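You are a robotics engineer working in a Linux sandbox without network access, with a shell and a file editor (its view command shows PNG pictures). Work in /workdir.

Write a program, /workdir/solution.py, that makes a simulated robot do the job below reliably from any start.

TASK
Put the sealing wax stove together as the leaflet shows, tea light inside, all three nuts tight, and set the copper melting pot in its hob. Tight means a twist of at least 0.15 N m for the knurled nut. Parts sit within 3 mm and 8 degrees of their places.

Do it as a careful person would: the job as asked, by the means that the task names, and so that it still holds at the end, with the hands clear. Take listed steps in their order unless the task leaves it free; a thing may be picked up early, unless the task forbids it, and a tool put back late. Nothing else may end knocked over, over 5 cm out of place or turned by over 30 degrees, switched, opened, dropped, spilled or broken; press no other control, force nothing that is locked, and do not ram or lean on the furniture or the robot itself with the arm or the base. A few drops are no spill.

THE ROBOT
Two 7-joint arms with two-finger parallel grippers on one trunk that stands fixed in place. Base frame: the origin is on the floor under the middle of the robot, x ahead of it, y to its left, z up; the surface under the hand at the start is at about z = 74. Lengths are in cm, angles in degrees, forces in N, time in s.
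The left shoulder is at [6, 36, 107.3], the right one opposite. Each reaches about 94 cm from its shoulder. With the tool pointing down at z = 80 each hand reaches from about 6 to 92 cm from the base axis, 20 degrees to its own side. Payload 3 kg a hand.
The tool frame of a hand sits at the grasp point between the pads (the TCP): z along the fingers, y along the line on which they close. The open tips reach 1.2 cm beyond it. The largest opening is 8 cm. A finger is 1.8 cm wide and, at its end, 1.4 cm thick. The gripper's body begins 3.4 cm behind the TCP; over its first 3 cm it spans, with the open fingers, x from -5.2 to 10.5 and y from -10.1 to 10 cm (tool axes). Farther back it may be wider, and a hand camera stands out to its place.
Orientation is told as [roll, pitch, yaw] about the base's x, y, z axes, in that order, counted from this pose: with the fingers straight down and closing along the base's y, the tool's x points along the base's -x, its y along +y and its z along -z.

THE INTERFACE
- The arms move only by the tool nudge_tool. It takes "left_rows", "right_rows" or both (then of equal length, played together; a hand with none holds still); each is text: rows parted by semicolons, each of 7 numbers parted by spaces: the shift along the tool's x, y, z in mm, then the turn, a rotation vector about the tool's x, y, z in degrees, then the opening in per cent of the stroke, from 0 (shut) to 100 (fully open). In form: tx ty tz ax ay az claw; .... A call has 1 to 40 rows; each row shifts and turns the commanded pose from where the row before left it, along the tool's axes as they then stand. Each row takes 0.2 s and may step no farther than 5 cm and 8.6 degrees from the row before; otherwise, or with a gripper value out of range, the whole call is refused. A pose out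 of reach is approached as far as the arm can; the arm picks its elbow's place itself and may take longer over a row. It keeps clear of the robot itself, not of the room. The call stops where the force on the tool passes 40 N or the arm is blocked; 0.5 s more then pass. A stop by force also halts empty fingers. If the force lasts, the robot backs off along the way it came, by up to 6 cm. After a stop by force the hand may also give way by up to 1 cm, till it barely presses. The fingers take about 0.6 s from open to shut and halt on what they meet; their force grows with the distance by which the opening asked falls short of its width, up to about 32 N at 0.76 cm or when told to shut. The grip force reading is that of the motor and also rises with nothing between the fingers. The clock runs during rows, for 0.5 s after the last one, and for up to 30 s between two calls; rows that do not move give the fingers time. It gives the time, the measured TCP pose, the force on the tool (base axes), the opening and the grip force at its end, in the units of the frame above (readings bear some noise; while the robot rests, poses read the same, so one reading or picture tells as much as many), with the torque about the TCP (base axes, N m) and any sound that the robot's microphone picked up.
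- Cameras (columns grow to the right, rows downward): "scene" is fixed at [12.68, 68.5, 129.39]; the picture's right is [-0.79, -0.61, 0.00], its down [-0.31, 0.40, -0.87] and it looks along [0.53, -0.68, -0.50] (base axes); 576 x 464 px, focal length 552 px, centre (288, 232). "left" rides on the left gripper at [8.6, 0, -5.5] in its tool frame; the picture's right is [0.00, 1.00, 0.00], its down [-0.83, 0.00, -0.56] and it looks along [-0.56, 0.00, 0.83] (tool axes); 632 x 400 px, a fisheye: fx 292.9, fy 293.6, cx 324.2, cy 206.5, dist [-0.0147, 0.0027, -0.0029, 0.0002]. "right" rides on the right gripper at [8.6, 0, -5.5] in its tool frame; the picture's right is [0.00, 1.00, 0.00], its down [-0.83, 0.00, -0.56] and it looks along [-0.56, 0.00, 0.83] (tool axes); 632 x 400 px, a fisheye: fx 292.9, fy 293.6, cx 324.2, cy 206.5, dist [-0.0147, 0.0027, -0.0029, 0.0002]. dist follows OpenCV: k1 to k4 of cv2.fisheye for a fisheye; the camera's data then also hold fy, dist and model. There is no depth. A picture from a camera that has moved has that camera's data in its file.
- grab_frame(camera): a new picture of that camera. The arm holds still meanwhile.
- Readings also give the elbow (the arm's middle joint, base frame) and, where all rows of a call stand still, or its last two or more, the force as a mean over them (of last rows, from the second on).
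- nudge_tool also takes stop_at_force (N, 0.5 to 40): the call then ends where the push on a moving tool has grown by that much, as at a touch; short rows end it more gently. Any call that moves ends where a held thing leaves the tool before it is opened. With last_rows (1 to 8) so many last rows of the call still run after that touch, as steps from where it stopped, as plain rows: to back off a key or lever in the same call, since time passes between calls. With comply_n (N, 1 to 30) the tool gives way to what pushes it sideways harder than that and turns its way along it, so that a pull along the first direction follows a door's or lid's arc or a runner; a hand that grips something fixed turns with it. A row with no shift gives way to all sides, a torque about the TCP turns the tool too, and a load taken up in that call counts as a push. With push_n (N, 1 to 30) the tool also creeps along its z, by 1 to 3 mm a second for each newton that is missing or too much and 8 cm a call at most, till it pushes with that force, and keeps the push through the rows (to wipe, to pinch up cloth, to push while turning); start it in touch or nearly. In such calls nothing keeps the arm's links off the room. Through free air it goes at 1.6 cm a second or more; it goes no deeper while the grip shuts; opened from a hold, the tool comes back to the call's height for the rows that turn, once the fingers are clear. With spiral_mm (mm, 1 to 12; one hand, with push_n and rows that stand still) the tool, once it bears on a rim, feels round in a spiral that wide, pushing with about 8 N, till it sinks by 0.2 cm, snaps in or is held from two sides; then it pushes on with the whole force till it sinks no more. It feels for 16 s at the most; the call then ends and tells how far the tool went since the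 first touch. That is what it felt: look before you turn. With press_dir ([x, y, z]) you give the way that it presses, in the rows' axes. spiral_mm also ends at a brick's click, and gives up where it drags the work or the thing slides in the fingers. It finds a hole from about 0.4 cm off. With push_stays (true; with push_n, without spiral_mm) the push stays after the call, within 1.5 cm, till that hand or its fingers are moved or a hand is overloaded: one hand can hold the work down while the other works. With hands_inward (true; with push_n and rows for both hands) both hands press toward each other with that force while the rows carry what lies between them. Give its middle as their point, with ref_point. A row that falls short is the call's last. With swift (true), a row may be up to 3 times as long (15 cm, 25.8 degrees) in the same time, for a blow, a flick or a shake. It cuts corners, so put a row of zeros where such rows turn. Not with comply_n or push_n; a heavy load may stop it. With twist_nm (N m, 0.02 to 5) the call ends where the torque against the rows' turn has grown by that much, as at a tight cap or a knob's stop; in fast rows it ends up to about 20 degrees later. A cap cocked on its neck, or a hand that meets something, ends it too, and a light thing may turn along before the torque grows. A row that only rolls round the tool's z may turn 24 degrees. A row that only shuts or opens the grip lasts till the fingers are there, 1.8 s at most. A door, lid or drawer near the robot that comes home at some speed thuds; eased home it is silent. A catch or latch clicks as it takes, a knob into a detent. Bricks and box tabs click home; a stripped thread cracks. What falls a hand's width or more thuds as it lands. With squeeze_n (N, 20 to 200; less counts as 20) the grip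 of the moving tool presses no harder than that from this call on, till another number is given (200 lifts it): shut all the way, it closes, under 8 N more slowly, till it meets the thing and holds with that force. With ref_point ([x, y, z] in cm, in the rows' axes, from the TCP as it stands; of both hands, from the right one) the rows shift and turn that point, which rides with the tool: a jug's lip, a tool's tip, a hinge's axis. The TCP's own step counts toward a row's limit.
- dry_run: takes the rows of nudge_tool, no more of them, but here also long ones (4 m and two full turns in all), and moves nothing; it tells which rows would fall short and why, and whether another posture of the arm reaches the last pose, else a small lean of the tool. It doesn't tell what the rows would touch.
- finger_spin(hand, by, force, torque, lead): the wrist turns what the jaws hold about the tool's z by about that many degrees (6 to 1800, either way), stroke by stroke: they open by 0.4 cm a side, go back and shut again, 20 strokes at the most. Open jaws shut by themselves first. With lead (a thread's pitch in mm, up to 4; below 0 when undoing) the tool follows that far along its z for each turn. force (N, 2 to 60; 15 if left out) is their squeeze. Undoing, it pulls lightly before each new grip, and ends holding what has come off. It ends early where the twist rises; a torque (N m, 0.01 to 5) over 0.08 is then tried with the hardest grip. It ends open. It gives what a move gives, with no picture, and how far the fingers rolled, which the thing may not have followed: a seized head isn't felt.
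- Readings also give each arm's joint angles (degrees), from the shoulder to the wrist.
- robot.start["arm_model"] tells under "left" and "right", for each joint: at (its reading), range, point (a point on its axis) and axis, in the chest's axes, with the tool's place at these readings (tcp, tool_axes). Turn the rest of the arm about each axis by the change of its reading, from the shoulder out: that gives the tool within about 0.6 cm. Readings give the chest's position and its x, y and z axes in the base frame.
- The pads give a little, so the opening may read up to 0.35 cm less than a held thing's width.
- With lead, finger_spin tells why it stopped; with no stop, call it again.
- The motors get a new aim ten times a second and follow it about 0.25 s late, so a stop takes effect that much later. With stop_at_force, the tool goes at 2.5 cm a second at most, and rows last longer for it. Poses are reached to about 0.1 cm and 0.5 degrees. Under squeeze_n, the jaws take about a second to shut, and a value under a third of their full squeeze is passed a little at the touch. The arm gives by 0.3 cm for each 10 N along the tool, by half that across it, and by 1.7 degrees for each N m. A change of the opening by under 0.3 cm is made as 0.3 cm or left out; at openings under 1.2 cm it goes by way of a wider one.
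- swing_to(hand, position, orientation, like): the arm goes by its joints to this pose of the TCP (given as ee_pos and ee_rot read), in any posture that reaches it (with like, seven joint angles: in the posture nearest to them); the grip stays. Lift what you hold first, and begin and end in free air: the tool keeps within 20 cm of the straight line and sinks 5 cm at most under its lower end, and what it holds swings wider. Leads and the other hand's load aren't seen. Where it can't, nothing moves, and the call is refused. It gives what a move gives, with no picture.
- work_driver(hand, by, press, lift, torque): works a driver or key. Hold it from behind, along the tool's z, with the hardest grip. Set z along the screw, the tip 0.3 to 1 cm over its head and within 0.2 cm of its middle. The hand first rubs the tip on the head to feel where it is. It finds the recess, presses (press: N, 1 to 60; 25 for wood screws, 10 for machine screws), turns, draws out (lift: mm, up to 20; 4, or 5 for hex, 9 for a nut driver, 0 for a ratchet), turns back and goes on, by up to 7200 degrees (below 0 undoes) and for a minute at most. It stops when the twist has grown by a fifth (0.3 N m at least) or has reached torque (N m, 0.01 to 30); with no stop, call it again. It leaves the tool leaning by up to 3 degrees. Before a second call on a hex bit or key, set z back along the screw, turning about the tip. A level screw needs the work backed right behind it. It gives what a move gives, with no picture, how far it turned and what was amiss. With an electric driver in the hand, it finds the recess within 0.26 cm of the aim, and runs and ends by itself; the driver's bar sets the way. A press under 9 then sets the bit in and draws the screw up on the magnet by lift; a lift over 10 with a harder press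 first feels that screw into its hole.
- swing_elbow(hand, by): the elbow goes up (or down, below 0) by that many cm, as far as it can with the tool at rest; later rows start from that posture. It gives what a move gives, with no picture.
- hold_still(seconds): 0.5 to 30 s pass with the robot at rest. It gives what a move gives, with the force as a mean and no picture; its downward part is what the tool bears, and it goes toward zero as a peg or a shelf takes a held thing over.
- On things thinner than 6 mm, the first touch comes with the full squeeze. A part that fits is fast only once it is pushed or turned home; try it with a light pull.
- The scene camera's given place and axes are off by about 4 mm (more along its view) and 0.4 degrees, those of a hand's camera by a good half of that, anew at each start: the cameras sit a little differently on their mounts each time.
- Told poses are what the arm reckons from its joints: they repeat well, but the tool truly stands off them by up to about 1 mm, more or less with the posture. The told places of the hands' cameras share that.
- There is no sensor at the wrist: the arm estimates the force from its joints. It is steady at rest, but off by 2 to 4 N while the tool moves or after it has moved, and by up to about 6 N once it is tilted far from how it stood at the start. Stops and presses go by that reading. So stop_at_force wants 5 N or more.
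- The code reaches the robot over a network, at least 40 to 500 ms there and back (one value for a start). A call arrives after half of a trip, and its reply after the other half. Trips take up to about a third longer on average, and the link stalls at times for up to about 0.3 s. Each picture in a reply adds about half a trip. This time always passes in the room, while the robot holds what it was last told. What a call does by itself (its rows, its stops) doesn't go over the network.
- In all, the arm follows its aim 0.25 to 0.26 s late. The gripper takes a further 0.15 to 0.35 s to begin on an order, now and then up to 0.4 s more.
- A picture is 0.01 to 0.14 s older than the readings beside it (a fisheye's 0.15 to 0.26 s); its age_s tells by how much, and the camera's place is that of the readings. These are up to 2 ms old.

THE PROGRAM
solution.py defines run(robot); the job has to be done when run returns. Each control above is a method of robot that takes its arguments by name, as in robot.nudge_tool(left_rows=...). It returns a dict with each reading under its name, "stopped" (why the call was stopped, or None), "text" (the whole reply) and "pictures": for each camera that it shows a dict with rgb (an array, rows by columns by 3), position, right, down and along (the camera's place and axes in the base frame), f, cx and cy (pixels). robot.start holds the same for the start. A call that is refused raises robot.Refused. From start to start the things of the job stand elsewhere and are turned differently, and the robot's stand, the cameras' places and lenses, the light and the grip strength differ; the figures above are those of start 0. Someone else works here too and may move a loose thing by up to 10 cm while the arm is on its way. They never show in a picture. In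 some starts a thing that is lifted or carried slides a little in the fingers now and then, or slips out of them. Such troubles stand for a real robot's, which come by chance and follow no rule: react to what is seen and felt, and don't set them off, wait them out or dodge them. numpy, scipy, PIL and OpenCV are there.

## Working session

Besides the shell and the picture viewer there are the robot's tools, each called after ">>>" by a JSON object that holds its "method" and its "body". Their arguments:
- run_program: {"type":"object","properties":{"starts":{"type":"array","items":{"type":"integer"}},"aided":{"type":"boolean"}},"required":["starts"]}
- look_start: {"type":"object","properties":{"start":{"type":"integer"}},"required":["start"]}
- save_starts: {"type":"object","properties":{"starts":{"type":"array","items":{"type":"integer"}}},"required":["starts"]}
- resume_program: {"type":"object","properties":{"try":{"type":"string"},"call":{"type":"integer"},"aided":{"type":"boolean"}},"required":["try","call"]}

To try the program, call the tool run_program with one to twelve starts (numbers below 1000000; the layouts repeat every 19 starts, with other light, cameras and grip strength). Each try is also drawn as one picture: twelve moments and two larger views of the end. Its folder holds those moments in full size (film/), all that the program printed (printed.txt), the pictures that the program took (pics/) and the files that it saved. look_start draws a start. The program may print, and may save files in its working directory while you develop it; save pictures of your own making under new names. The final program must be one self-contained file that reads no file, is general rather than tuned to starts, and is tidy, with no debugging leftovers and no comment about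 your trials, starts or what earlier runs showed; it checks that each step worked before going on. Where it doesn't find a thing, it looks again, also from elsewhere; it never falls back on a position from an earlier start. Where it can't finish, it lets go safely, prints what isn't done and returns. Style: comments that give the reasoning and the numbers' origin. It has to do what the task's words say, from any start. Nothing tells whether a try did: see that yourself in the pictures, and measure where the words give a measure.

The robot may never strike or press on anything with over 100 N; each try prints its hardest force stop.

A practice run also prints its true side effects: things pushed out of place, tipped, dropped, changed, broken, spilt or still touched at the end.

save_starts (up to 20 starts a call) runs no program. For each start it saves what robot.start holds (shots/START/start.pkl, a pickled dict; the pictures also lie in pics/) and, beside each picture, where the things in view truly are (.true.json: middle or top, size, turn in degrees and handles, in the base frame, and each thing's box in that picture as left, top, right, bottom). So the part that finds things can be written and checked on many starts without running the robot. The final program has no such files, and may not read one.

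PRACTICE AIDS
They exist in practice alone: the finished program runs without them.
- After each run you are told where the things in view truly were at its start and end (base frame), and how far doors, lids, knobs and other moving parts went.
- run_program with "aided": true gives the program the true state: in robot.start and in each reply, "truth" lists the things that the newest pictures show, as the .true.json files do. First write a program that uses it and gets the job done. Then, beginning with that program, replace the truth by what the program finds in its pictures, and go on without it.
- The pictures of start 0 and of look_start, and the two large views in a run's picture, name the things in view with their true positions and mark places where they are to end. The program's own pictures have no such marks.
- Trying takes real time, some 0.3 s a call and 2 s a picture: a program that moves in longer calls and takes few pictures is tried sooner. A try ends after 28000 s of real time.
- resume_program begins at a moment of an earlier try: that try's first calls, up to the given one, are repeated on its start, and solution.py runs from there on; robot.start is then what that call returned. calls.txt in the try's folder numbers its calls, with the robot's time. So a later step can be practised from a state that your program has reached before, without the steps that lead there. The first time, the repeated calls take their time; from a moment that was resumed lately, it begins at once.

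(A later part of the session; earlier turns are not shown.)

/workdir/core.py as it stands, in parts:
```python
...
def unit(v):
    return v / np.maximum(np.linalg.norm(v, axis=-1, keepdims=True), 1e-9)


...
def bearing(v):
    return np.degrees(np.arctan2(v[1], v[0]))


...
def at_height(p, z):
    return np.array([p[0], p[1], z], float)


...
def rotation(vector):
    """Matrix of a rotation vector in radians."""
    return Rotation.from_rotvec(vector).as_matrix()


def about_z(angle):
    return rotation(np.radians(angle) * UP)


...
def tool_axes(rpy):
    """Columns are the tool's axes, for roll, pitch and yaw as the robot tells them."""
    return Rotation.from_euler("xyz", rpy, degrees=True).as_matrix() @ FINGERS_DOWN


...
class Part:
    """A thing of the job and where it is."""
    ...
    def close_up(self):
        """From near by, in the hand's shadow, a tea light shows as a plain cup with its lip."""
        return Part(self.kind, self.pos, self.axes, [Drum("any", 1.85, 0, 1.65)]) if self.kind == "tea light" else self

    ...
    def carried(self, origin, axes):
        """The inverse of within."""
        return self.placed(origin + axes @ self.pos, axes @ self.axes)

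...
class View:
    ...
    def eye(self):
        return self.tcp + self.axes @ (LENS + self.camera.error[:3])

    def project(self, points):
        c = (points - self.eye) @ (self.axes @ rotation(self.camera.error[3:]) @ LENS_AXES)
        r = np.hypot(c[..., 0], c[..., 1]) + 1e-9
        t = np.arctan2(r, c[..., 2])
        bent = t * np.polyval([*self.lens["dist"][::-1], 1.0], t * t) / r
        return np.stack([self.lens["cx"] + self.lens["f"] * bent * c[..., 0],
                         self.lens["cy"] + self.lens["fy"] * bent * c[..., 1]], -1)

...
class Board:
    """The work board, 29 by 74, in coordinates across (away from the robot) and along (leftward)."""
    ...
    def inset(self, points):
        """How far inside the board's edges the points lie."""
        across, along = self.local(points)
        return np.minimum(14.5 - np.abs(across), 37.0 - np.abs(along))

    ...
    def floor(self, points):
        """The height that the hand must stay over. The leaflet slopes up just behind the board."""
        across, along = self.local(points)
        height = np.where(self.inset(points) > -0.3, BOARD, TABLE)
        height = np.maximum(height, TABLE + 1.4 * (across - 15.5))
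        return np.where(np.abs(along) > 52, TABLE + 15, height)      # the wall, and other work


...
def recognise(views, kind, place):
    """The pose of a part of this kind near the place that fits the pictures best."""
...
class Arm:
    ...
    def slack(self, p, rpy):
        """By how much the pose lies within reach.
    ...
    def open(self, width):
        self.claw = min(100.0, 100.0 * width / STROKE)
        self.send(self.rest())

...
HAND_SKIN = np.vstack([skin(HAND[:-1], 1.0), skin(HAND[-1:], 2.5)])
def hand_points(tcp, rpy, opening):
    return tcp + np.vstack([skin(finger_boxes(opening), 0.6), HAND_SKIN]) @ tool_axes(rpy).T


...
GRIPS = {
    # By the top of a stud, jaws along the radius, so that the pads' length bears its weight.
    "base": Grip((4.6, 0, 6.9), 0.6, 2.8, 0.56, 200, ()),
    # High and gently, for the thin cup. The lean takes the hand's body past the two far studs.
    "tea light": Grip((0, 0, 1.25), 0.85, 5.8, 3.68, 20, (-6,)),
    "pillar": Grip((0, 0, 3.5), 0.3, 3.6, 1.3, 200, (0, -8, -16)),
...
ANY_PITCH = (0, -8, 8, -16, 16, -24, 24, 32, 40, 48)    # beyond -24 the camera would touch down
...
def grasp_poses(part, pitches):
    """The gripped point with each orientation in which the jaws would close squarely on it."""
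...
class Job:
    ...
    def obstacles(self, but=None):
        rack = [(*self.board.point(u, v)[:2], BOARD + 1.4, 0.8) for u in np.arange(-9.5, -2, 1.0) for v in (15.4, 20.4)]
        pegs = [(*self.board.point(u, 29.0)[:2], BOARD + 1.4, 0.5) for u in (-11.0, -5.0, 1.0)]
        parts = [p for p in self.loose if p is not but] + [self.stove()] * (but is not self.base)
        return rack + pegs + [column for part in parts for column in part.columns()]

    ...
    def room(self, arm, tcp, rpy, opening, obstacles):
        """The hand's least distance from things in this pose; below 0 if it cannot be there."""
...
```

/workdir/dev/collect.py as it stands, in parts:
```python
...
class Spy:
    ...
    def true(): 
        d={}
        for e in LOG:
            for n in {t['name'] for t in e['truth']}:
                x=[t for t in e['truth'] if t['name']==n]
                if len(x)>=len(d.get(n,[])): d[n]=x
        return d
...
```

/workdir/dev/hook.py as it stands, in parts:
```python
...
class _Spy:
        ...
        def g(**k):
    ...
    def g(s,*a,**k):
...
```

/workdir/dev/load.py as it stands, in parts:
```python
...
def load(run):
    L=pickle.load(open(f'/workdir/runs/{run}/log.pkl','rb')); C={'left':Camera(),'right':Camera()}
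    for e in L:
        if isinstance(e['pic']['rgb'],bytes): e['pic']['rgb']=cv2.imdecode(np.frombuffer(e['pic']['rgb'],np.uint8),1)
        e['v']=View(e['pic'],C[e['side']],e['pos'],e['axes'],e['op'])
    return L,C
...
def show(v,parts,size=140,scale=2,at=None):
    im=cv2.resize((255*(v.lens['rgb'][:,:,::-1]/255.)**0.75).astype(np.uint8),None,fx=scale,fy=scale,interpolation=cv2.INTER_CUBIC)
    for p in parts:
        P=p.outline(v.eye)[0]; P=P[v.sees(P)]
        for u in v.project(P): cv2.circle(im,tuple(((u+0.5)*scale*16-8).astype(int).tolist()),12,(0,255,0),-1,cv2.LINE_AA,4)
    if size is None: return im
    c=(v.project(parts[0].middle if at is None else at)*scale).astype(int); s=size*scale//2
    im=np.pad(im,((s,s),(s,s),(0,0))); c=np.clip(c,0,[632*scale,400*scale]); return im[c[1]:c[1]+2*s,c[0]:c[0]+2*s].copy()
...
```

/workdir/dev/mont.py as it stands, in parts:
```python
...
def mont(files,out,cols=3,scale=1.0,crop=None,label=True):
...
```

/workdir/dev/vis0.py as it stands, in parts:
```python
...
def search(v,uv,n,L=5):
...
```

```bash
cd /workdir; cat dev/load.py dev/t10.py dev/mont.py dev/ed.py dev/t6.py
```

```text
import sys,pickle,glob,time,os
sys.path.insert(0,'/workdir/dev')
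from mont import mont
exec(open('/workdir/src/a_head.py').read()+open('/workdir/src/b_vision.py').read())
np.set_printoptions(precision=2,suppress=True,linewidth=200)
KIND={'stove base':'base','tea light':'tea light','brass pillar':'pillar','hob plate':'plate','knurled nut':'nut','copper melting pot':'pot'}
def load(run):
    L=pickle.load(open(f'/workdir/runs/{run}/log.pkl','rb')); C={'left':Camera(),'right':Camera()}
    for e in L:
        if isinstance(e['pic']['rgb'],bytes): e['pic']['rgb']=cv2.imdecode(np.frombuffer(e['pic']['rgb'],np.uint8),1)
        e['v']=View(e['pic'],C[e['side']],e['pos'],e['axes'],e['op'])
    return L,C
def truth(e,kind,near=None):
    T=[t for t in e['truth'] or [] if KIND.get(t['name'])==kind]
    if near is not None: T.sort(key=lambda t:np.linalg.norm(np.array(t['centre'])-near))
    return T
def show(v,parts,size=140,scale=2,at=None):
    im=cv2.resize((255*(v.lens['rgb'][:,:,::-1]/255.)**0.75).astype(np.uint8),None,fx=scale,fy=scale,interpolation=cv2.INTER_CUBIC)
    for p in parts:
        P=p.outline(v.eye)[0]; P=P[v.sees(P)]
        for u in v.project(P): cv2.circle(im,tuple(((u+0.5)*scale*16-8).astype(int).tolist()),12,(0,255,0),-1,cv2.LINE_AA,4)
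    if size is None: return im
    c=(v.project(parts[0].middle if at is None else at)*scale).astype(int); s=size*scale//2
    im=np.pad(im,((s,s),(s,s),(0,0))); c=np.clip(c,0,[632*scale,400*scale]); return im[c[1]:c[1]+2*s,c[0]:c[0]+2*s].copy()
def calib(L,C,verbose=False):
    S=[e['v'] for e in L if e['tag']=='survey']
    b=recognise(S,'base',patches(S,'base',np.array([70,-3.]),24,54)[0]); out=[]
    for s in ('left','right'):
        V=[e['v'] for e in L if e['tag']=='calib' and e['side']==s]
        q=fit(b.placed(at_height(b.pos,BOARD),about_z(b.yaw)),V,np.array([2,2,1e-3,.03,.03,.3]),(10,8,6,4,3,2,2,2),calibrate=True); out.append(q)
        T=truth(L[0],'base')[0]
        if verbose: print('  ',s,len(V),'sup %.2f'%q.support,q.pos-T['centre']+[0,0,4.1],'tilt %.1f dyaw %.1f'%(q.tilt,(q.yaw-T['yaw']-90+60)%120-60),C[s].error[:3],np.degrees(C[s].error[3:]))
    return S,out
exec(open('dev/load.py').read()); exec(open('core.py').read())
def watch(held,v):
    if held.kind=='tea light': held=Part(held.kind,held.pos,held.axes,[Drum('any',1.85,0,1.53)])
    start=held.carried(v.tcp,v.axes); best=[]
    for drop in np.arange(-.2,1.3,.2):
        g=start.placed(start.pos-drop*UP,start.axes)
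        f=fit(g,[v],np.array([.04,.04,.15,.01,.05,.03]),(4,3,2,2),frame=v.axes); best.append(f)
    f=max(best,key=lambda p:p.support); return f,start,best
R={}
for run in sorted(glob.glob('runs/01[34]_start*')):
    L,C=load(run[5:]); h0=None
    for i,e in enumerate(L):
        if e['tag']!='watch': continue
        v=e['v']; v.camera.error=e['err']; held=Part(*e['held'])
        if L[i-1]['tag']=='examine': h0=held
        f,st,best=watch(h0,v); th=truth(e,held.kind,st.middle)
        if not th: continue
        d=(f.middle-st.middle)@v.axes; ang=Rotation.from_matrix(st.axes.T@f.axes).magnitude()*57.3
        R.setdefault((held.kind,L[i-1]['tag']=='examine'),[]).append([*d,ang,f.support])
        if np.linalg.norm(d)>.2 or ang>3 or f.support<.55: print(run[5:],i,held.kind,d,'%.1f'%ang,'true dz %.2f'%(th[0]['centre'][2]-st.middle[2]),np.array([b.support for b in best]))
for k in sorted(R): A=np.array(R[k]); print(k,len(A),'mean',A.mean(0),'sd',A.std(0),'min sup %.2f'%A[:,4].min())
import sys,cv2,numpy as np,glob
def mont(files,out,cols=3,scale=1.0,crop=None,label=True):
    ims=[]
    for f in files:
        im=cv2.imread(f) if isinstance(f,str) else f
        if crop: im=im[crop[1]:crop[3],crop[0]:crop[2]]
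        im=cv2.resize(im,None,fx=scale,fy=scale,interpolation=cv2.INTER_CUBIC if scale>1 else cv2.INTER_AREA)
        if label and isinstance(f,str): cv2.putText(im,f.split('/')[-1][:-4],(3,14),0,0.5,(0,255,255),1)
        ims.append(im)
    H=max(i.shape[0] for i in ims);W=max(i.shape[1] for i in ims)
    ims=[np.pad(i,((0,H-i.shape[0]),(0,W-i.shape[1]),(0,0))) for i in ims]
    while len(ims)%cols: ims.append(ims[0]*0)
    cv2.imwrite(out,np.vstack([np.hstack(ims[i:i+cols]) for i in range(0,len(ims),cols)]))
if __name__=='__main__':
    crop=eval(sys.argv[4]) if sys.argv[4]!='-' else None
    mont(sys.argv[5:],sys.argv[1],int(sys.argv[2]),float(sys.argv[3]),crop)
def sub(p,pairs):
    s=open(p).read()
    for a,b in pairs:
        assert s.count(a)==1,(p,a[:60],s.count(a))
        s=s.replace(a,b)
    open(p,'w').write(s)
def between(p,a,b,new):
    s=open(p).read(); i=s.index(a); j=s.index(b,i); open(p,'w').write(s[:i]+new+s[j:])
exec(open('dev/load.py').read()); exec(open('core.py').read())
import json
class Fake:
    def __init__(s,n): s.start=pickle.load(open(f'shots/{n}/start.pkl','rb'))
for n in range(19):
    T=json.load(open(f'shots/{n}/pics/000_scene.true.json')); T=T if isinstance(T,list) else T['things']
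    J=Job(Fake(n)); bd=[t for t in T if 'work board' in t['name']]; pl=[t for t in T if 'hob' in t['name']][0]
    J.board=Board.__new__(Board); J.board.axes=about_z(pl['yaw']+90); J.board.centre=at_height(pl['centre']-J.board.axes@[-6,18,0],0)
    for t in T:
        k=KIND.get(t['name'])
        if k=='base': J.base=Part(k,at_height(t['centre'],BOARD),rotation([0,np.radians(t['tilt']),0])@about_z(t['yaw']+90))
        elif k: J.loose.append(lying(k,np.array(t['centre']),t['tilt'],180)); J.loose[-1].axes=J.loose[-1].axes@(about_z(t['yaw']+90) if k=='plate' else np.eye(3))
    t0=time.time(); J.site=J.choose_site(); o=[]
    best=lambda p:min(J.arms,key=lambda a:span(p,a.shoulder))
    for p in [p for p in J.loose if span(p.middle,J.site)-p.radius<8.5-1.5*(p.kind=='plate')]:
        g=J.choose_grasp(best(p.pos),p,ANY_PITCH); sp=J.free_spots(best(p.pos),p); o.append('clear %s %s'%(p.kind,g and g.rpy[1:].round())); p.pos=sp[0]; p.axes=np.eye(3)
    if span(J.site,J.base.pos)>.5:
        g=J.choose_grasp(best(J.base.pos),J.base,(0,-8,-16,-24)); o.append('BASE %s'%(g and g.rpy[1:].round())); J.base=Part('base',J.site,J.base.axes)
    for k in COUNT:
        for st,p in enumerate(sorted([p for p in J.loose if p.kind==k],key=lambda p:span(p.pos,J.base.pos))):
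            g=J.choose_grasp(best(p.pos),p,GRIPS[k].pitches) if p.tilt<8 else None
            if g is None: g=J.choose_grasp(best(p.pos),p,ANY_PITCH); o.append('shift %s t%d %s %d'%(k,p.tilt,g and g.rpy[1:].round(),len(J.free_spots(best(p.pos),p))))
            elif g.rpy[1] and k!='tea light': o.append('%s p%d'%(k,g.rpy[1]))
            J.loose.remove(p); J.mounted[k,st]=J.base.local(J.seat(k,st).pos)
        if k=='nut':
            for st in range(3):
                J.mounted['nut',st]=STUDS[st]+UP*HOB
            for st in range(3):
                try: h=J.plan_hold(st); o.append('%s%d'%(h.worker.side[0],h.high-h.low)+'/%d/%d'%(h.rpy[2]-180,h.rpy[1]))
                except Mishap: o.append('NOHOLD')
    print(n,J.site[:2],' | '.join(o),'%.0fs'%(time.time()-t0))
```

```bash
cd /workdir; cat > dev/t11.py <<'E'
exec(open('dev/load.py').read()); exec(open('core.py').read())
ims=[]
for run,i in (('017_start19',39),('017_start19',40),('017_start25',20),('017_start29',35),('017_start29',36),('017_start29',72),('017_start31',34),('017_start37',40)):
    L,C=load(run); e=L[i]; v=e['v']; v.camera.error=e['err']; h=Part(*e['held']).carried(v.tcp,v.axes)
    ims.append(show(v,[h.close_up()],size=200,scale=2))
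mont(ims,'pics/a.png',4,0.8)
E
python dev/t11.py; python - <<'E'
import pickle,numpy as np
np.set_printoptions(precision=0,suppress=True,linewidth=200)
E=pickle.load(open('/workdir/runs/017_start34/arms.pkl','rb'))
for n,name,t,r in E:
    if 470<=n<=480 or 492<=n<=496: print(n,name,t,np.array(r['right_ee_pos']),np.array(r['right_ee_rot']),'elbow',np.array(r['right_elbow']),np.array(r['right_joint angles']))
E
```

```text
470 nudge_tool 807.9 [ 56. -36. 102.] [0. 0. 0.] elbow [ 12. -38. 139.] [ 34.  -6. -34. 132.  -4.  53.   3.]
472 nudge_tool 811.6 [ 56. -36. 102.] [0. 0. 0.] elbow [ 12. -38. 139.] [ 34.  -6. -34. 132.  -4.  53.   3.]
473 nudge_tool 812.7 [ 56. -36. 102.] [0. 0. 0.] elbow [ 12. -38. 139.] [ 34.  -6. -34. 132.  -4.  53.   3.]
474 nudge_tool 813.8 [ 56. -36. 102.] [0. 0. 0.] elbow [ 12. -38. 139.] [ 34.  -6. -34. 132.  -4.  53.   3.]
475 nudge_tool 815.8 [ 56. -36. 102.] [0. 0. 0.] elbow [ 12. -38. 139.] [ 34.  -6. -34. 132.  -4.  53.   3.]
476 nudge_tool 821.0 [ 54. -26.  93.] [ -2. -46.  72.] elbow [ 16. -46. 137.] [  96.  -21.  -92.  146.   58.   25. -122.]
477 nudge_tool 822.7 [ 54. -26.  93.] [ -2. -46.  72.] elbow [ 16. -46. 137.] [  96.  -21.  -92.  146.   58.   25. -122.]
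478 nudge_tool 826.6 [ 54. -26.  93.] [ -2. -46.  72.] elbow [ 16. -46. 137.] [  96.  -21.  -92.  146.   58.   25. -122.]
480 swing_elbow 828.0 [ 54. -26.  93.] [ -2. -46.  72.] elbow [ 15. -41. 138.] [ 101.  -10.  -97.  145.   69.   34. -128.]
492 nudge_tool 850.8 [ 56. -36. 102.] [ 0.  0. -0.] elbow [ 12. -38. 139.] [ 39.  -6. -39. 132.  -5.  53.   4.]
493 nudge_tool 851.9 [ 56. -36. 102.] [ 0.  0. -0.] elbow [ 12. -38. 139.] [ 39.  -6. -39. 132.  -5.  53.   4.]
494 nudge_tool 853.7 [ 56. -36. 102.] [ 0.  0. -0.] elbow [ 12. -38. 139.] [ 39.  -6. -39. 132.  -5.  53.   4.]
495 nudge_tool 858.0 [ 53. -30.  94.] [ -0. -35.  70.] elbow [ 13. -46. 137.] [ 82. -19. -82. 148.  32.  26. -99.]
496 nudge_tool 859.7 [ 53. -30.  94.] [ -0. -35.  70.] elbow [ 13. -46. 137.] [ 82. -20. -82. 148.  32.  26. -99.]
```

View /workdir/pics/a.png

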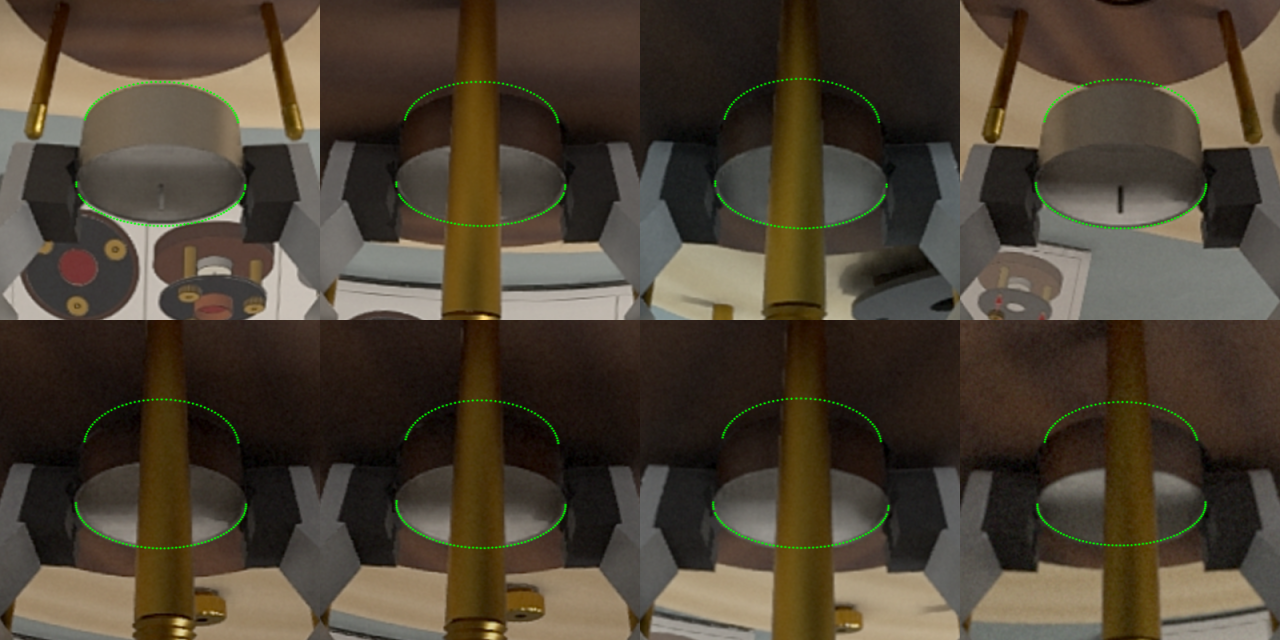

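View /workdir/runs/017_start34/film.png

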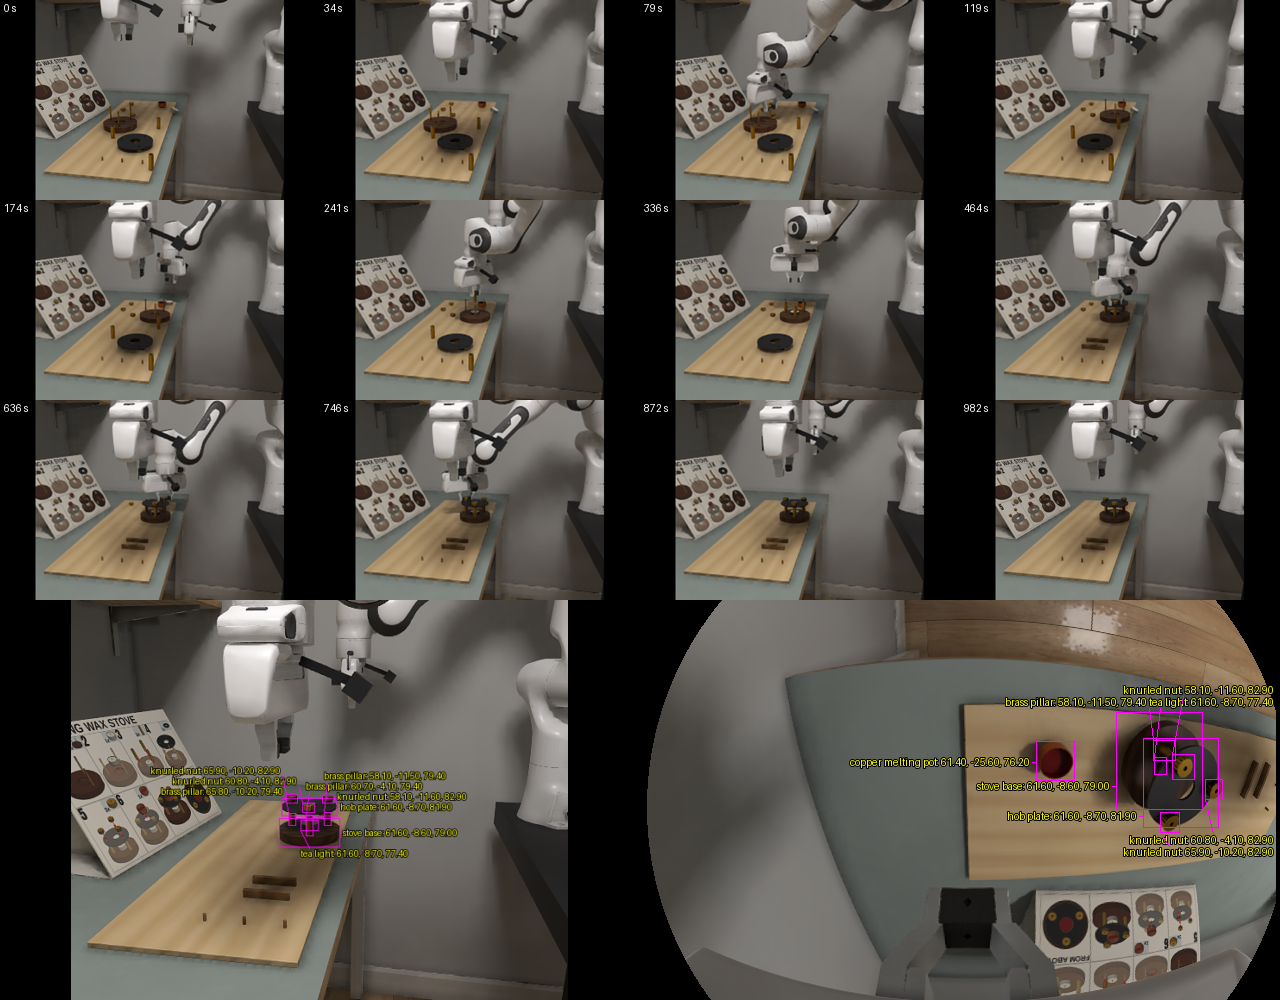

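```bash
cd /workdir; cat > dev/t12.py <<'E'
exec(open('dev/load.py').read()); exec(open('core.py').read())
import json
np.set_printoptions(precision=0,suppress=True,linewidth=200)
def wall(n):
    T=json.load(open(f'shots/{n%19}/pics/000_scene.true.json'))['things']; pl=[t for t in T if 'hob' in t['name']][0]
    ax=about_z(pl['yaw']+90); c=at_height(pl['centre']-ax@[-6,18,0],0); return c,ax
print(' '.join('%d:%.0f/%.0f'%(n,61.5+((np.array([6,-36,0])-wall(n)[0])@wall(n)[1])[1],bearing(wall(n)[1][:,0])) for n in range(19)))
for s in sys.argv[1:]:
    E=pickle.load(open(f'runs/{s}/arms.pkl','rb')); c,ax=wall(int(s.split('start')[1])); d=lambda p:61.5+((np.array(p)-c)@ax)[1]
    D=np.array([d(r['right_elbow']) for n,_,t,r in E]); i=D.argmin()
    print(s,'min elbow-wall %.1f at'%D[i],E[i][0],np.array(E[i][3]['right_ee_pos']),np.array(E[i][3]['right_ee_rot']),'p5 %.1f'%np.percentile(D,5))
    last=None
    for n,_,t,r in E:
        for side in('left','right'):
            if r[side+'_ee_rot'][1]<-50 and (last is None or n>last+60):
                last=n; print('   ',n,side,np.array(r[side+'_ee_pos']),np.array(r[side+'_ee_rot']),'el',np.array(r[side+'_elbow']),'%.0f'%d(r[side+'_elbow']),np.array(r[side+'_joint angles']))
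E
python dev/t12.py 017_start{19,20,23,25,29,31,34,37}; python - <<'E'
import pickle
d=pickle.load(open('/workdir/shots/0/start.pkl','rb'))
print(d['arm_model']['right'])
E
```

```text
0:25/1 1:16/-4 2:22/0 3:38/0 4:32/0 5:26/0 6:15/-2 7:22/0 8:26/0 9:16/-2 10:42/2 11:31/0 12:23/0 13:24/1 14:35/1 15:26/1 16:26/0 17:32/0 18:34/0
017_start19 min elbow-wall 24.8 at 130 [ 56. -36. 102.] [ 0.  0. -0.] p5 25.2
    468 right [74. -4. 86.] [  0. -62.  90.] el [ 36. -35. 120.] 25 [  -7.   54.   30.   86.   56.   47. -122.]
    529 left [73.  5. 85.] [   0.  -62. -110.] el [ 38.  37. 114.] 98 [ -10.   66.   35.   69.   32.   67. -117.]
    590 left [73.  5. 85.] [   0.  -62. -110.] el [ 38.  37. 114.] 98 [ -10.   66.   35.   69.   32.   67. -117.]
    651 left [73.  5. 85.] [   0.  -62. -110.] el [ 38.  37. 114.] 98 [ -10.   66.   35.   69.   32.   67. -117.]
    712 left [73.  5. 85.] [  0. -62. -81.] el [ 36.  37. 121.] 98 [ -12.   53.   36.   94.   64.   35. -128.]
    778 left [73.  5. 86.] [  0. -62. -80.] el [ 35.  37. 122.] 98 [ -12.   51.   36.   95.   64.   34. -126.]
    839 left [73.  5. 85.] [ -0. -62. -80.] el [ 36.  37. 121.] 98 [ -12.   53.   36.   94.   64.   35. -127.]
    900 left [73.  5. 85.] [  0. -62. -80.] el [ 36.  37. 121.] 98 [ -11.   53.   35.   94.   64.   35. -127.]
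    971 left [73.  5. 86.] [  0. -62. -80.] el [ 35.  37. 122.] 98 [ -11.   51.   35.   94.   65.   35. -126.]
017_start20 min elbow-wall 16.4 at 362 [ 56. -36. 102.] [ 0.  0. -0.] p5 16.4
017_start23 min elbow-wall 25.6 at 432 [ 59. -11.  85.] [  0. -62.  50.] p5 25.7
    429 right [ 59. -11.  86.] [ -0. -62.  50.] el [ 29. -42. 130.] 26 [ 150.  -36. -129.  126.  143.   23. -187.]
    490 right [ 59. -11.  85.] [ -0. -62.  50.] el [ 30. -42. 129.] 26 [ 151.  -37. -131.  126.  143.   25. -188.]
    551 right [ 59. -11.  86.] [ -0. -62.  90.] el [ 28. -31. 131.] 37 [  15.   29.   -3.  120.   86.   61. -145.]
017_start25 min elbow-wall 14.7 at 64 [ 56. -36. 102.] [ 0. -0.  0.] p5 14.8
    414 right [61.  4. 86.] [  1. -62.  89.] el [ 30. -28. 127.] 24 [  12.   38.   16.  108.   86.   45. -138.]
    475 right [61.  4. 85.] [ -1. -63.  90.] el [ 31. -28. 127.] 24 [  12.   39.   17.  107.   87.   45. -140.]
    545 left [62. 13. 86.] [  0. -62. -90.] el [ 31.  45. 127.] 97 [ -33.   42.   46.  118.   58.   40. -135.]
    607 left [61. 13. 85.] [  0. -62. -50.] el [ 28.  33. 132.] 85 [  -0.   27.   18.  126.  134.   36. -165.]
017_start29 min elbow-wall 38.5 at 78 [ 60. -14.  90.] [  -0.    0. -173.] p5 41.2
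017_start31 min elbow-wall 21.7 at 121 [ 56. -36. 102.] [0. 0. 0.] p5 22.5
    583 right [63. -3. 86.] [  0. -62.  70.] el [ 29. -29. 130.] 30 [  14.   32.   10.  115.  109.   40. -146.]
    644 right [63. -3. 85.] [ -1. -62.  70.] el [ 29. -29. 129.] 30 [  14.   34.   10.  114.  111.   40. -149.]
    705 right [63. -3. 85.] [ -1. -63.  71.] el [ 29. -29. 129.] 30 [  13.   34.   11.  114.  110.   40. -149.]
    776 right [63. -3. 86.] [  0. -62.  70.] el [ 29. -29. 130.] 30 [  12.   32.   12.  115.  109.   39. -147.]
    837 right [63. -3. 85.] [ -0. -62.  70.] el [ 30. -29. 129.] 30 [  13.   34.   12.  114.  109.   39. -148.]
    899 left [68.  5. 85.] [   1.  -62. -121.] el [ 37.  39. 115.] 98 [ -16.   65.   42.   78.   22.   70. -119.]
    961 left [67.  5. 85.] [   1.  -62. -101.] el [ 36.  41. 120.] 100 [ -20.   56.   43.   96.   40.   46. -123.]
017_start34 min elbow-wall 15.2 at 476 [ 54. -26.  93.] [ -2. -46.  72.] p5 23.8
017_start37 min elbow-wall 32.8 at 128 [ 56. -36. 102.] [0. 0. 0.] p5 32.8
{'at': [19.9, -6.15, 5.37, 129.99, 0.71, 56.14, 24.85], 'range': [[-164.0, 164.0], [-99.0, 99.0], [-164.0, 164.0], [6.0, 174.0], [-164.0, 164.0], [-33.0, 179.0], [-209.0, 119.0]], 'point': [[6.0, -36.0, 0.0], [6.0, -36.0, 0.0], [2.82, -37.15, 31.42], [10.24, -33.65, 32.3], [43.3, -18.22, 17.75], [43.3, -18.22, 17.75], [51.28, -14.52, 7.05]], 'axis': [[0.0, 0.0, 1.0], [-0.3404, 0.9403, 0.0], [-0.1007, -0.0364, 0.9943], [-0.4264, 0.9045, -0.01], [0.7534, 0.349, -0.5573], [-0.4201, 0.9075, 0.0003], [-0.0002, 0.0003, -1.0]], 'slides': [False, False, False, False, False, False, False], 'tcp': [51.28, -14.52, -2.95], 'tool_axes': [[-1.0, 0.0002, 0.0002], [0.0002, 1.0, 0.0003], [-0.0002, 0.0003, -1.0]]}
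```

```bash
cd /workdir; cat > dev/t13.py <<'E'
exec(open('dev/load.py').read()); exec(open('core.py').read())
import json
np.set_printoptions(precision=0,suppress=True,linewidth=200)
M=pickle.load(open('shots/0/start.pkl','rb'))['arm_model']['right']
def fk(q):
    R=np.eye(3); t=np.zeros(3); P=[];A=[]
    for a,p,ax,qq in zip(M['at'],M['point'],M['axis'],q):
        p=np.array(p); P.append(R@p+t); A.append(R@ax); Ri=rotation(np.radians(qq-a)*unit(np.array(ax))); t=R@(p-Ri@p)+t; R=R@Ri
    return np.array(P)+[0,0,107.3],np.array(A)
def wall(n):
    T=json.load(open(f'shots/{n%19}/pics/000_scene.true.json'))['things']; pl=[t for t in T if 'hob' in t['name']][0]
    ax=about_z(pl['yaw']+90); c=at_height(pl['centre']-ax@[-6,18,0],0); return c,ax
for s in sys.argv[1:]:
    E=pickle.load(open(f'runs/{s}/arms.pkl','rb')); c,ax=wall(int(s.split('start')[1])); d=lambda p:61.5+((np.array(p)-c)@ax)[1]
    rows=[]
    for n,_,t,r in E:
        P,A=fk(r['right_joint angles']); rows.append([n,d(P[4]),d(P[4]-10*A[5]-6*A[4]),d(P[4]+10*A[5]-6*A[4]),d(P[6]),*r['right_ee_pos'],*r['right_ee_rot']])
    rows=np.array(rows); print(s); 
    for k in (1,2,3): print('   ',k,rows[rows[:,k].argmin()])
E
python dev/t13.py 017_start{20,25,31,34}
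```

```text
017_start20
    1 [372.  19.   9.  29.  20.  56. -36. 102.   0.  -0.  -0.]
    2 [372.  19.   9.  29.  20.  56. -36. 102.   0.  -0.  -0.]
    3 [372.  19.   9.  29.  20.  56. -36. 102.   0.  -0.  -0.]
017_start25
    1 [498.  16.   6.  26.  17.  56. -36. 102.   0.  -0.  -0.]
    2 [498.  16.   6.  26.  17.  56. -36. 102.   0.  -0.  -0.]
    3 [109.  16.   6.  26.  17.  56. -36. 102.  -0.   0.   0.]
017_start31
    1 [121.  23.  12.  32.  23.  56. -36. 102.   0.   0.   0.]
    2 [121.  23.  12.  32.  23.  56. -36. 102.   0.   0.   0.]
    3 [123.  23.  12.  32.  23.  56. -36. 102.   0.   0.   0.]
017_start34
    1 [496.  24.  15.  29.  25.  53. -30.  94.  -0. -35.  70.]
    2 [522.  25.  14.  34.  25.  56. -36. 102.   0.  -0.  -0.]
    3 [515.  26.  21.  28.  28.  54. -27.  93.  -0. -46.  70.]
```

```bash
cd /workdir; cat > dev/t14.py <<'E'
exec(open('dev/load.py').read()); exec(open('core.py').read())
ims=[]
for run in ('017_start34','017_start25'):
    L,C=load(run); v=L[2]['v']; im=show(v,[],size=None,scale=1)
    for y in range(-80,-40,5):
        for x in range(45,100,2):
            u=v.project(np.array([x,y,74.]))
            cv2.circle(im,tuple(u.astype(int).tolist()),1,(0,0,255) if y%10==0 else (0,255,0),-1)
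        if y%10==0: cv2.putText(im,str(-y),tuple((u+[-8,14]).astype(int).tolist()),0,.35,(0,0,255),1)
    ims.append(im)
ims+=[cv2.imread('runs/017_start34/film/00_0s.png'),cv2.imread(sorted(glob.glob('runs/017_start25/film/00*'))[0])]
mont(ims,'pics/a.png',2,1.0)
E
python dev/t14.py; grep -h "blocked" runs/*/trace.txt | cut -c1-150 | sort | uniq -c | sort -rn | head -20; grep -l blocked runs/*/trace.txt
```

```text
      1 1122.2   #711 STOP row 10 (right hand): the arm was blocked (for 
      1 1086.9   #690 STOP row 10 (right hand): the arm was blocked (for 
      1 1052.5   #670 STOP row 10 (right hand): the arm was blocked (for 
      1 1017.2   #649 STOP row 9 (right hand): the arm was blocked (fore 
      1  968.2   #554 STOP row 16 (right hand): the arm was blocked (forearm on something outside); the commanded pose is now the measured one 
      1  929.8   #534 STOP row 15 (right hand): the arm was blocked (forearm on something outside); the commanded pose is now the measured one 
      1  892.4   #515 STOP row 16 (right hand): the arm was blocked (forearm on something outside); the commanded pose is now the measured one 
      1  853.7   #495 STOP row 15 (right hand): the arm was blocked (forearm on something outside); the commanded pose is now the measured one 
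      1  815.8   #476 STOP row 16 (right hand): the arm was blocked (forearm on something outside); the commanded pose is now the measured one 
runs/014_start13/trace.txt
runs/017_start34/trace.txt
```

View /workdir/pics/a.png

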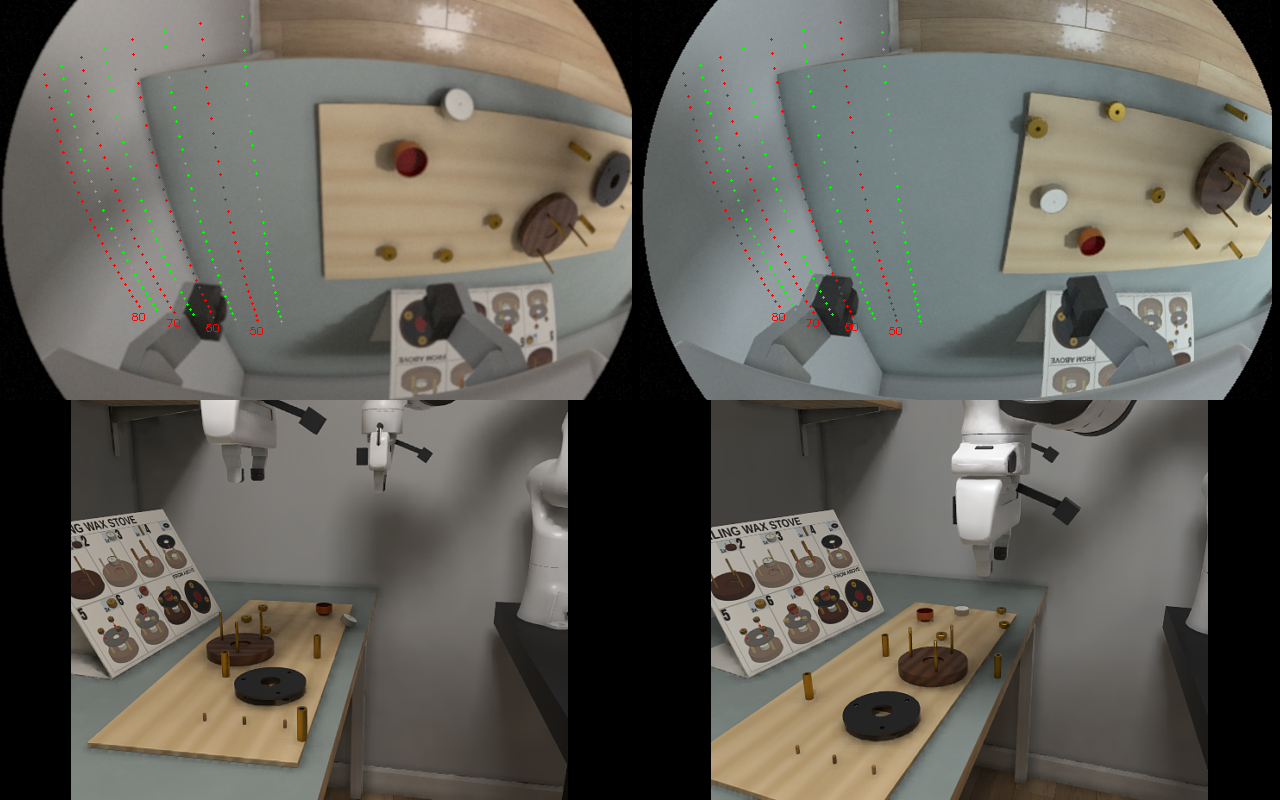

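```bash
cd /workdir; cat > dev/t15.py <<'E'
import re,glob,numpy as np
D=[]
for f in sorted(glob.glob('runs/017_*/trace.txt')):
    lo=hi=None; prev=None
    for l in open(f):
        m=re.search(r'hold \w+ \[.*\] \[.*\] (\S+) (\S+)',l)
        if m: lo,hi=float(m[1]),float(m[2])
        if '== ' in l: prev=None
        m=re.search(r'stroke (\d+) twist (\S+) .* rel (\d+) base (\S+)',l)
        if m and int(m[1])<100:
            sw,tw,rel,b=map(float,m.groups())
            if prev is not None and abs((rel-prev+180)%360-180)<4: D.append(((rel+b-((lo+hi-sw)/2)),tw,sw))
            prev=rel
D=np.array(D); print(len(D),D[:,1].mean(),D[:,1].std())
for n in (6,8,10,12,14,16,18,20,24):
    P=360/n; A=np.c_[np.ones(len(D)),np.cos(2*np.pi*D[:,0]/P),np.sin(2*np.pi*D[:,0]/P),np.cos(4*np.pi*D[:,0]/P),np.sin(4*np.pi*D[:,0]/P)]
    c=np.linalg.lstsq(A,D[:,1],rcond=None)[0]; print(n,c.round(2),'res %.3f'%(D[:,1]-A@c).std())
for P in (45,30,22.5):
  ph=D[:,0]%P; print(P,' '.join('%.0f:%.2f(%d)'%(a,D[(ph>=a)&(ph<a+P/10),1].mean(),((ph>=a)&(ph<a+P/10)).sum()) for a in np.arange(10)*P/10 if ((ph>=a)&(ph<a+P/10)).any()))
for sw in (30,60,80): print(sw,D[D[:,2]==sw,1].mean(),(D[:,2]==sw).sum())
E
python dev/t15.py; grep -n "75[0-9]\.\| 76[0-3]\." runs/017_start23/calls.txt | head -20
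```

```text
130 0.0693076923076923 0.09399826890008676
6 [ 0.12 -0.05  0.06  0.03 -0.12] res 0.077
8 [ 0.17 -0.07  0.04  0.05 -0.11] res 0.086
10 [ 0.08  0.01 -0.02 -0.   -0.02] res 0.093
12 [ 0.13  0.01 -0.17 -0.05  0.05] res 0.073
14 [ 0.09  0.01 -0.04  0.05 -0.02] res 0.088
16 [ 0.15  0.04 -0.12 -0.02 -0.01] res 0.088
18 [ 0.07  0.   -0.03  0.01  0.01] res 0.092
20 [ 0.06  0.   -0.01 -0.02  0.01] res 0.093
24 [ 0.07  0.01 -0.01 -0.02  0.01] res 0.093
45 0:0.08(40) 4:0.04(32) 9:0.07(2) 14:0.33(1) 18:0.42(1) 22:0.23(1) 27:0.06(35) 32:0.08(17) 40:0.19(1)
30 0:0.07(35) 3:0.07(48) 6:0.01(21) 9:0.07(2) 12:-0.01(8) 15:0.16(3) 18:0.25(2) 21:0.41(2) 24:0.21(2) 27:0.11(7)
22.5 0:0.08(14) 2:0.09(27) 4:0.04(37) 7:0.06(30) 9:0.10(9) 11:0.05(10) 14:0.33(1) 18:0.19(1) 20:0.42(1)
30 0.0996875 32
60 0.07928571428571429 14
80 0.054096385542168675 83
465:465 750.1 s nudge_tool
466:466 751.5 s nudge_tool
467:467 752.6 s nudge_tool
468:468 752.7 s grab_frame
469:469 753.9 s nudge_tool
470:470 755.3 s nudge_tool
471:471 756.3 s nudge_tool
472:472 757.3 s nudge_tool
473:473 757.3 s grab_frame
474:474 758.6 s nudge_tool
475:475 759.9 s nudge_tool
476:476 760.9 s nudge_tool
477:477 762.1 s nudge_tool
478:478 762.1 s grab_frame
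479:479 763.2 s nudge_tool
```

```bash
cd /workdir; grep -v "STOP\|locate\|inspect\|feel" runs/017_start37/trace.txt | sed 's/  */ /g' | cut -c1-210 | sed -n '1,14p;62,75p'; cat > dev/t16.py <<'E'
exec(open('dev/load.py').read()); exec(open('core.py').read())
L,C=load('017_start37'); e=L[95]; print(e['base'][0],[ (t['name'],t['centre'],t['tilt']) for t in e['truth'] if 'nut' in t['name']])
class Fake:
    def __init__(s,n): s.start=pickle.load(open(f'shots/{n}/start.pkl','rb'))
J=Job(Fake(18)); 
for x in L: x['v'].camera.error=x['err']
J.board=Board([x['v'] for x in L[96:100]]); J.base=Part('base',*e['base']); J.mounted=e['mounted']
p=recognise([L[94]['v'],L[95]['v']],'nut',np.array([53.9,3.4,75])); print(p.pos,p.tilt,bearing(p.axes[:,2]),J.board.inset(p.pos)); J.loose=[p]
for arm in J.arms:
  for point,rpy in grasp_poses(p,ANY_PITCH):
    axes=tool_axes(rpy); later=np.degrees(np.arctan2(p.axes[:,2]@axes[:,0],-p.axes[:,2]@axes[:,2])); g=GRIPS['nut']
    tips=hand_points(point-g.depth*axes[:,2],rpy,g.opening)[:-len(HAND_SKIN)]
    back=max(0,0.12-(tips[:,2]-J.board.floor(tips)).min())/-axes[2,2]; tcp=point-(g.depth+back)*axes[:,2]
    if -40<later<50: print(arm.side,rpy,'later %.0f back %.2f room %.2f slack %.1f'%(later,back,J.room(arm,tcp,rpy,g.opening,J.obstacles(but=p)),arm.slack(tcp,rpy)))
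mont([show(L[94]['v'],[p],size=240),show(L[95]['v'],[p],size=240)],'pics/a.png',2,0.8)
E
python dev/t16.py
```

```text
 0.0 == base call 0
 39.3 calib [array([-0.23, 0.08, -0.12, 0.11, 0.34, -0.31]), array([ 0.04, -0.21, 0.07, -0.05, 0.39, -0.24])] err [ 0.05 -0.05 0.05] tilt 0/0 dyaw -0.2
 39.3 survey pla(63,10|0.80) tea(75,-36|0.91) pot(62,-24|0.83) nut(56,-34|0.85) nut(54,3|0.79 t40) nut(74,-29|0.75) pil(67,26|0.85) pil(51,18|0.71) pil(80,7|0.78)
 39.3 site [61.52 -8.18 74.9 ] base [76.05 -9.75 74.9 ]
 39.3 elbow right [34.5, -30.69, 122.41]
 57.5 examine right base [76.05 -9.76 74.94] err [ 0.04 -0.06 0.09] tilt 0/0 dyaw -0.3
 57.5 pick base [ 77.28 -14.19 82.44] [ 0. 0. 15.6]
 68.1 picked, hover support 0.94
 72.7 watch pic 16 op 0.57 err [ 0.09 -0.03 0.03] tilt 0/0 dyaw -0.4
 80.0 stood at [ 62.83 -12.65 84.9 ]
 94.8 elbow left [29.49, 27.3, 128.22]
 102.0 elbow left [29.2, 23.09, 126.4]
 127.1 calib [array([-0.28, 0.1 , -0.13, -0.03, 0.51, -0.16]), array([ 0.07, -0.2 , 0.12, -0.07, 0.29, -0.13])] err [ 0.06 -0.03 0.05] tilt 0/0 dyaw -0.0
 127.1 == tea light call 75
 468.1 picked, hover support 0.90
 473.4 watch pic 83 op 1.38 SLIDE [ 0.01 -0.01 -0.21] err [-0.02 -0.04 0.15] tilt 0/0
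 483.5 watch pic 84 op 1.38 err [ 0.03 -0.02 0.1 ] tilt 0/0
 483.5 lowered True [ 62.76 -12.63 80.86] [ -0.1 0.3 -44.7] high 0.10
 493.1 measure ('pillar', 2) 0.85 [ 0.03 -0. 0.09]
 493.1 == hob plate call 275
 499.2 examine left plate [63.13 9.98 76.35] err [ 0.04 -0.02 0.05] tilt 0/0 dyaw 0.4
 499.2 pick plate [64.94 13.16 76.85] [ 0. 0. -29.65]
 511.4 picked, hover support 0.93
 515.6 watch pic 90 op 4.34 err [ 0.08 -0.02 0.04] tilt 0/1 dyaw -0.2
 520.0 watch pic 91 op 4.34 err [0.04 0.02 0.09] tilt 0/1 dyaw 0.2
 520.0 lowered True [60.56 -4.65 82.33] [-0.3 -0.1 15.2] high 0.09
 529.0 measure ('plate', 0) 0.72 [ 0.01 -0.03 0.04]
 529.0 == nut 1 call 298
[61.53 -8.19 74.9 ] [('knurled nut', [53.5, 3.1, 74.9], 34), ('knurled nut', [73.7, -28.7, 75.6], 0), ('knurled nut', [56.1, -34.4, 75.6], 0)]
[53.86  3.44 74.48] 36.80767892815204 -136.60009346629997 -0.5075269908085929
left [   0.     0.  -136.6] later -37 back 0.52 room -2.27 slack 21.9
left [   0.     8.  -136.6] later -29 back 0.65 room -2.28 slack 22.3
left [   0.    16.  -136.6] later -21 back 0.78 room -2.28 slack 22.6
left [   0.    24.  -136.6] later -13 back 0.92 room -2.27 slack 22.6
left [   0.    32.  -136.6] later -5 back 1.08 room -2.26 slack 22.5
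left [   0.    40.  -136.6] later 3 back 1.26 room -2.10 slack 22.0
left [   0.    48.  -136.6] later 11 back 1.48 room -2.05 slack 21.4
left [ 0.   0.  43.4] later 37 back 0.52 room -2.27 slack 21.9
left [ 0.  -8.  43.4] later 29 back 0.65 room -2.28 slack 22.3
left [ 0.   8.  43.4] later 45 back 0.65 room -2.07 slack 21.2
left [  0.  -16.   43.4] later 21 back 0.78 room -2.28 slack 22.6
left [  0.  -24.   43.4] later 13 back 0.92 room -2.27 slack 22.6
right [   0.     0.  -136.6] later -37 back 0.52 room -2.27 slack 18.2
right [   0.     8.  -136.6] later -29 back 0.65 room -2.28 slack 20.8
right [   0.    16.  -136.6] later -21 back 0.78 room -2.28 slack 23.1
right [   0.    24.  -136.6] later -13 back 0.92 room -2.27 slack 24.9
right [   0.    32.  -136.6] later -5 back 1.08 room -2.26 slack 26.1
right [   0.    40.  -136.6] later 3 back 1.26 room -2.10 slack 26.7
right [   0.    48.  -136.6] later 11 back 1.48 room -2.05 slack 26.7
right [ 0.   0.  43.4] later 37 back 0.52 room -2.27 slack 18.2
right [ 0.  -8.  43.4] later 29 back 0.65 room -2.28 slack 20.8
right [ 0.   8.  43.4] later 45 back 0.65 room -2.07 slack 15.3
right [  0.  -16.   43.4] later 21 back 0.78 room -2.28 slack 23.1
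right [  0.  -24.   43.4] later 13 back 0.92 room -2.27 slack 24.9
```

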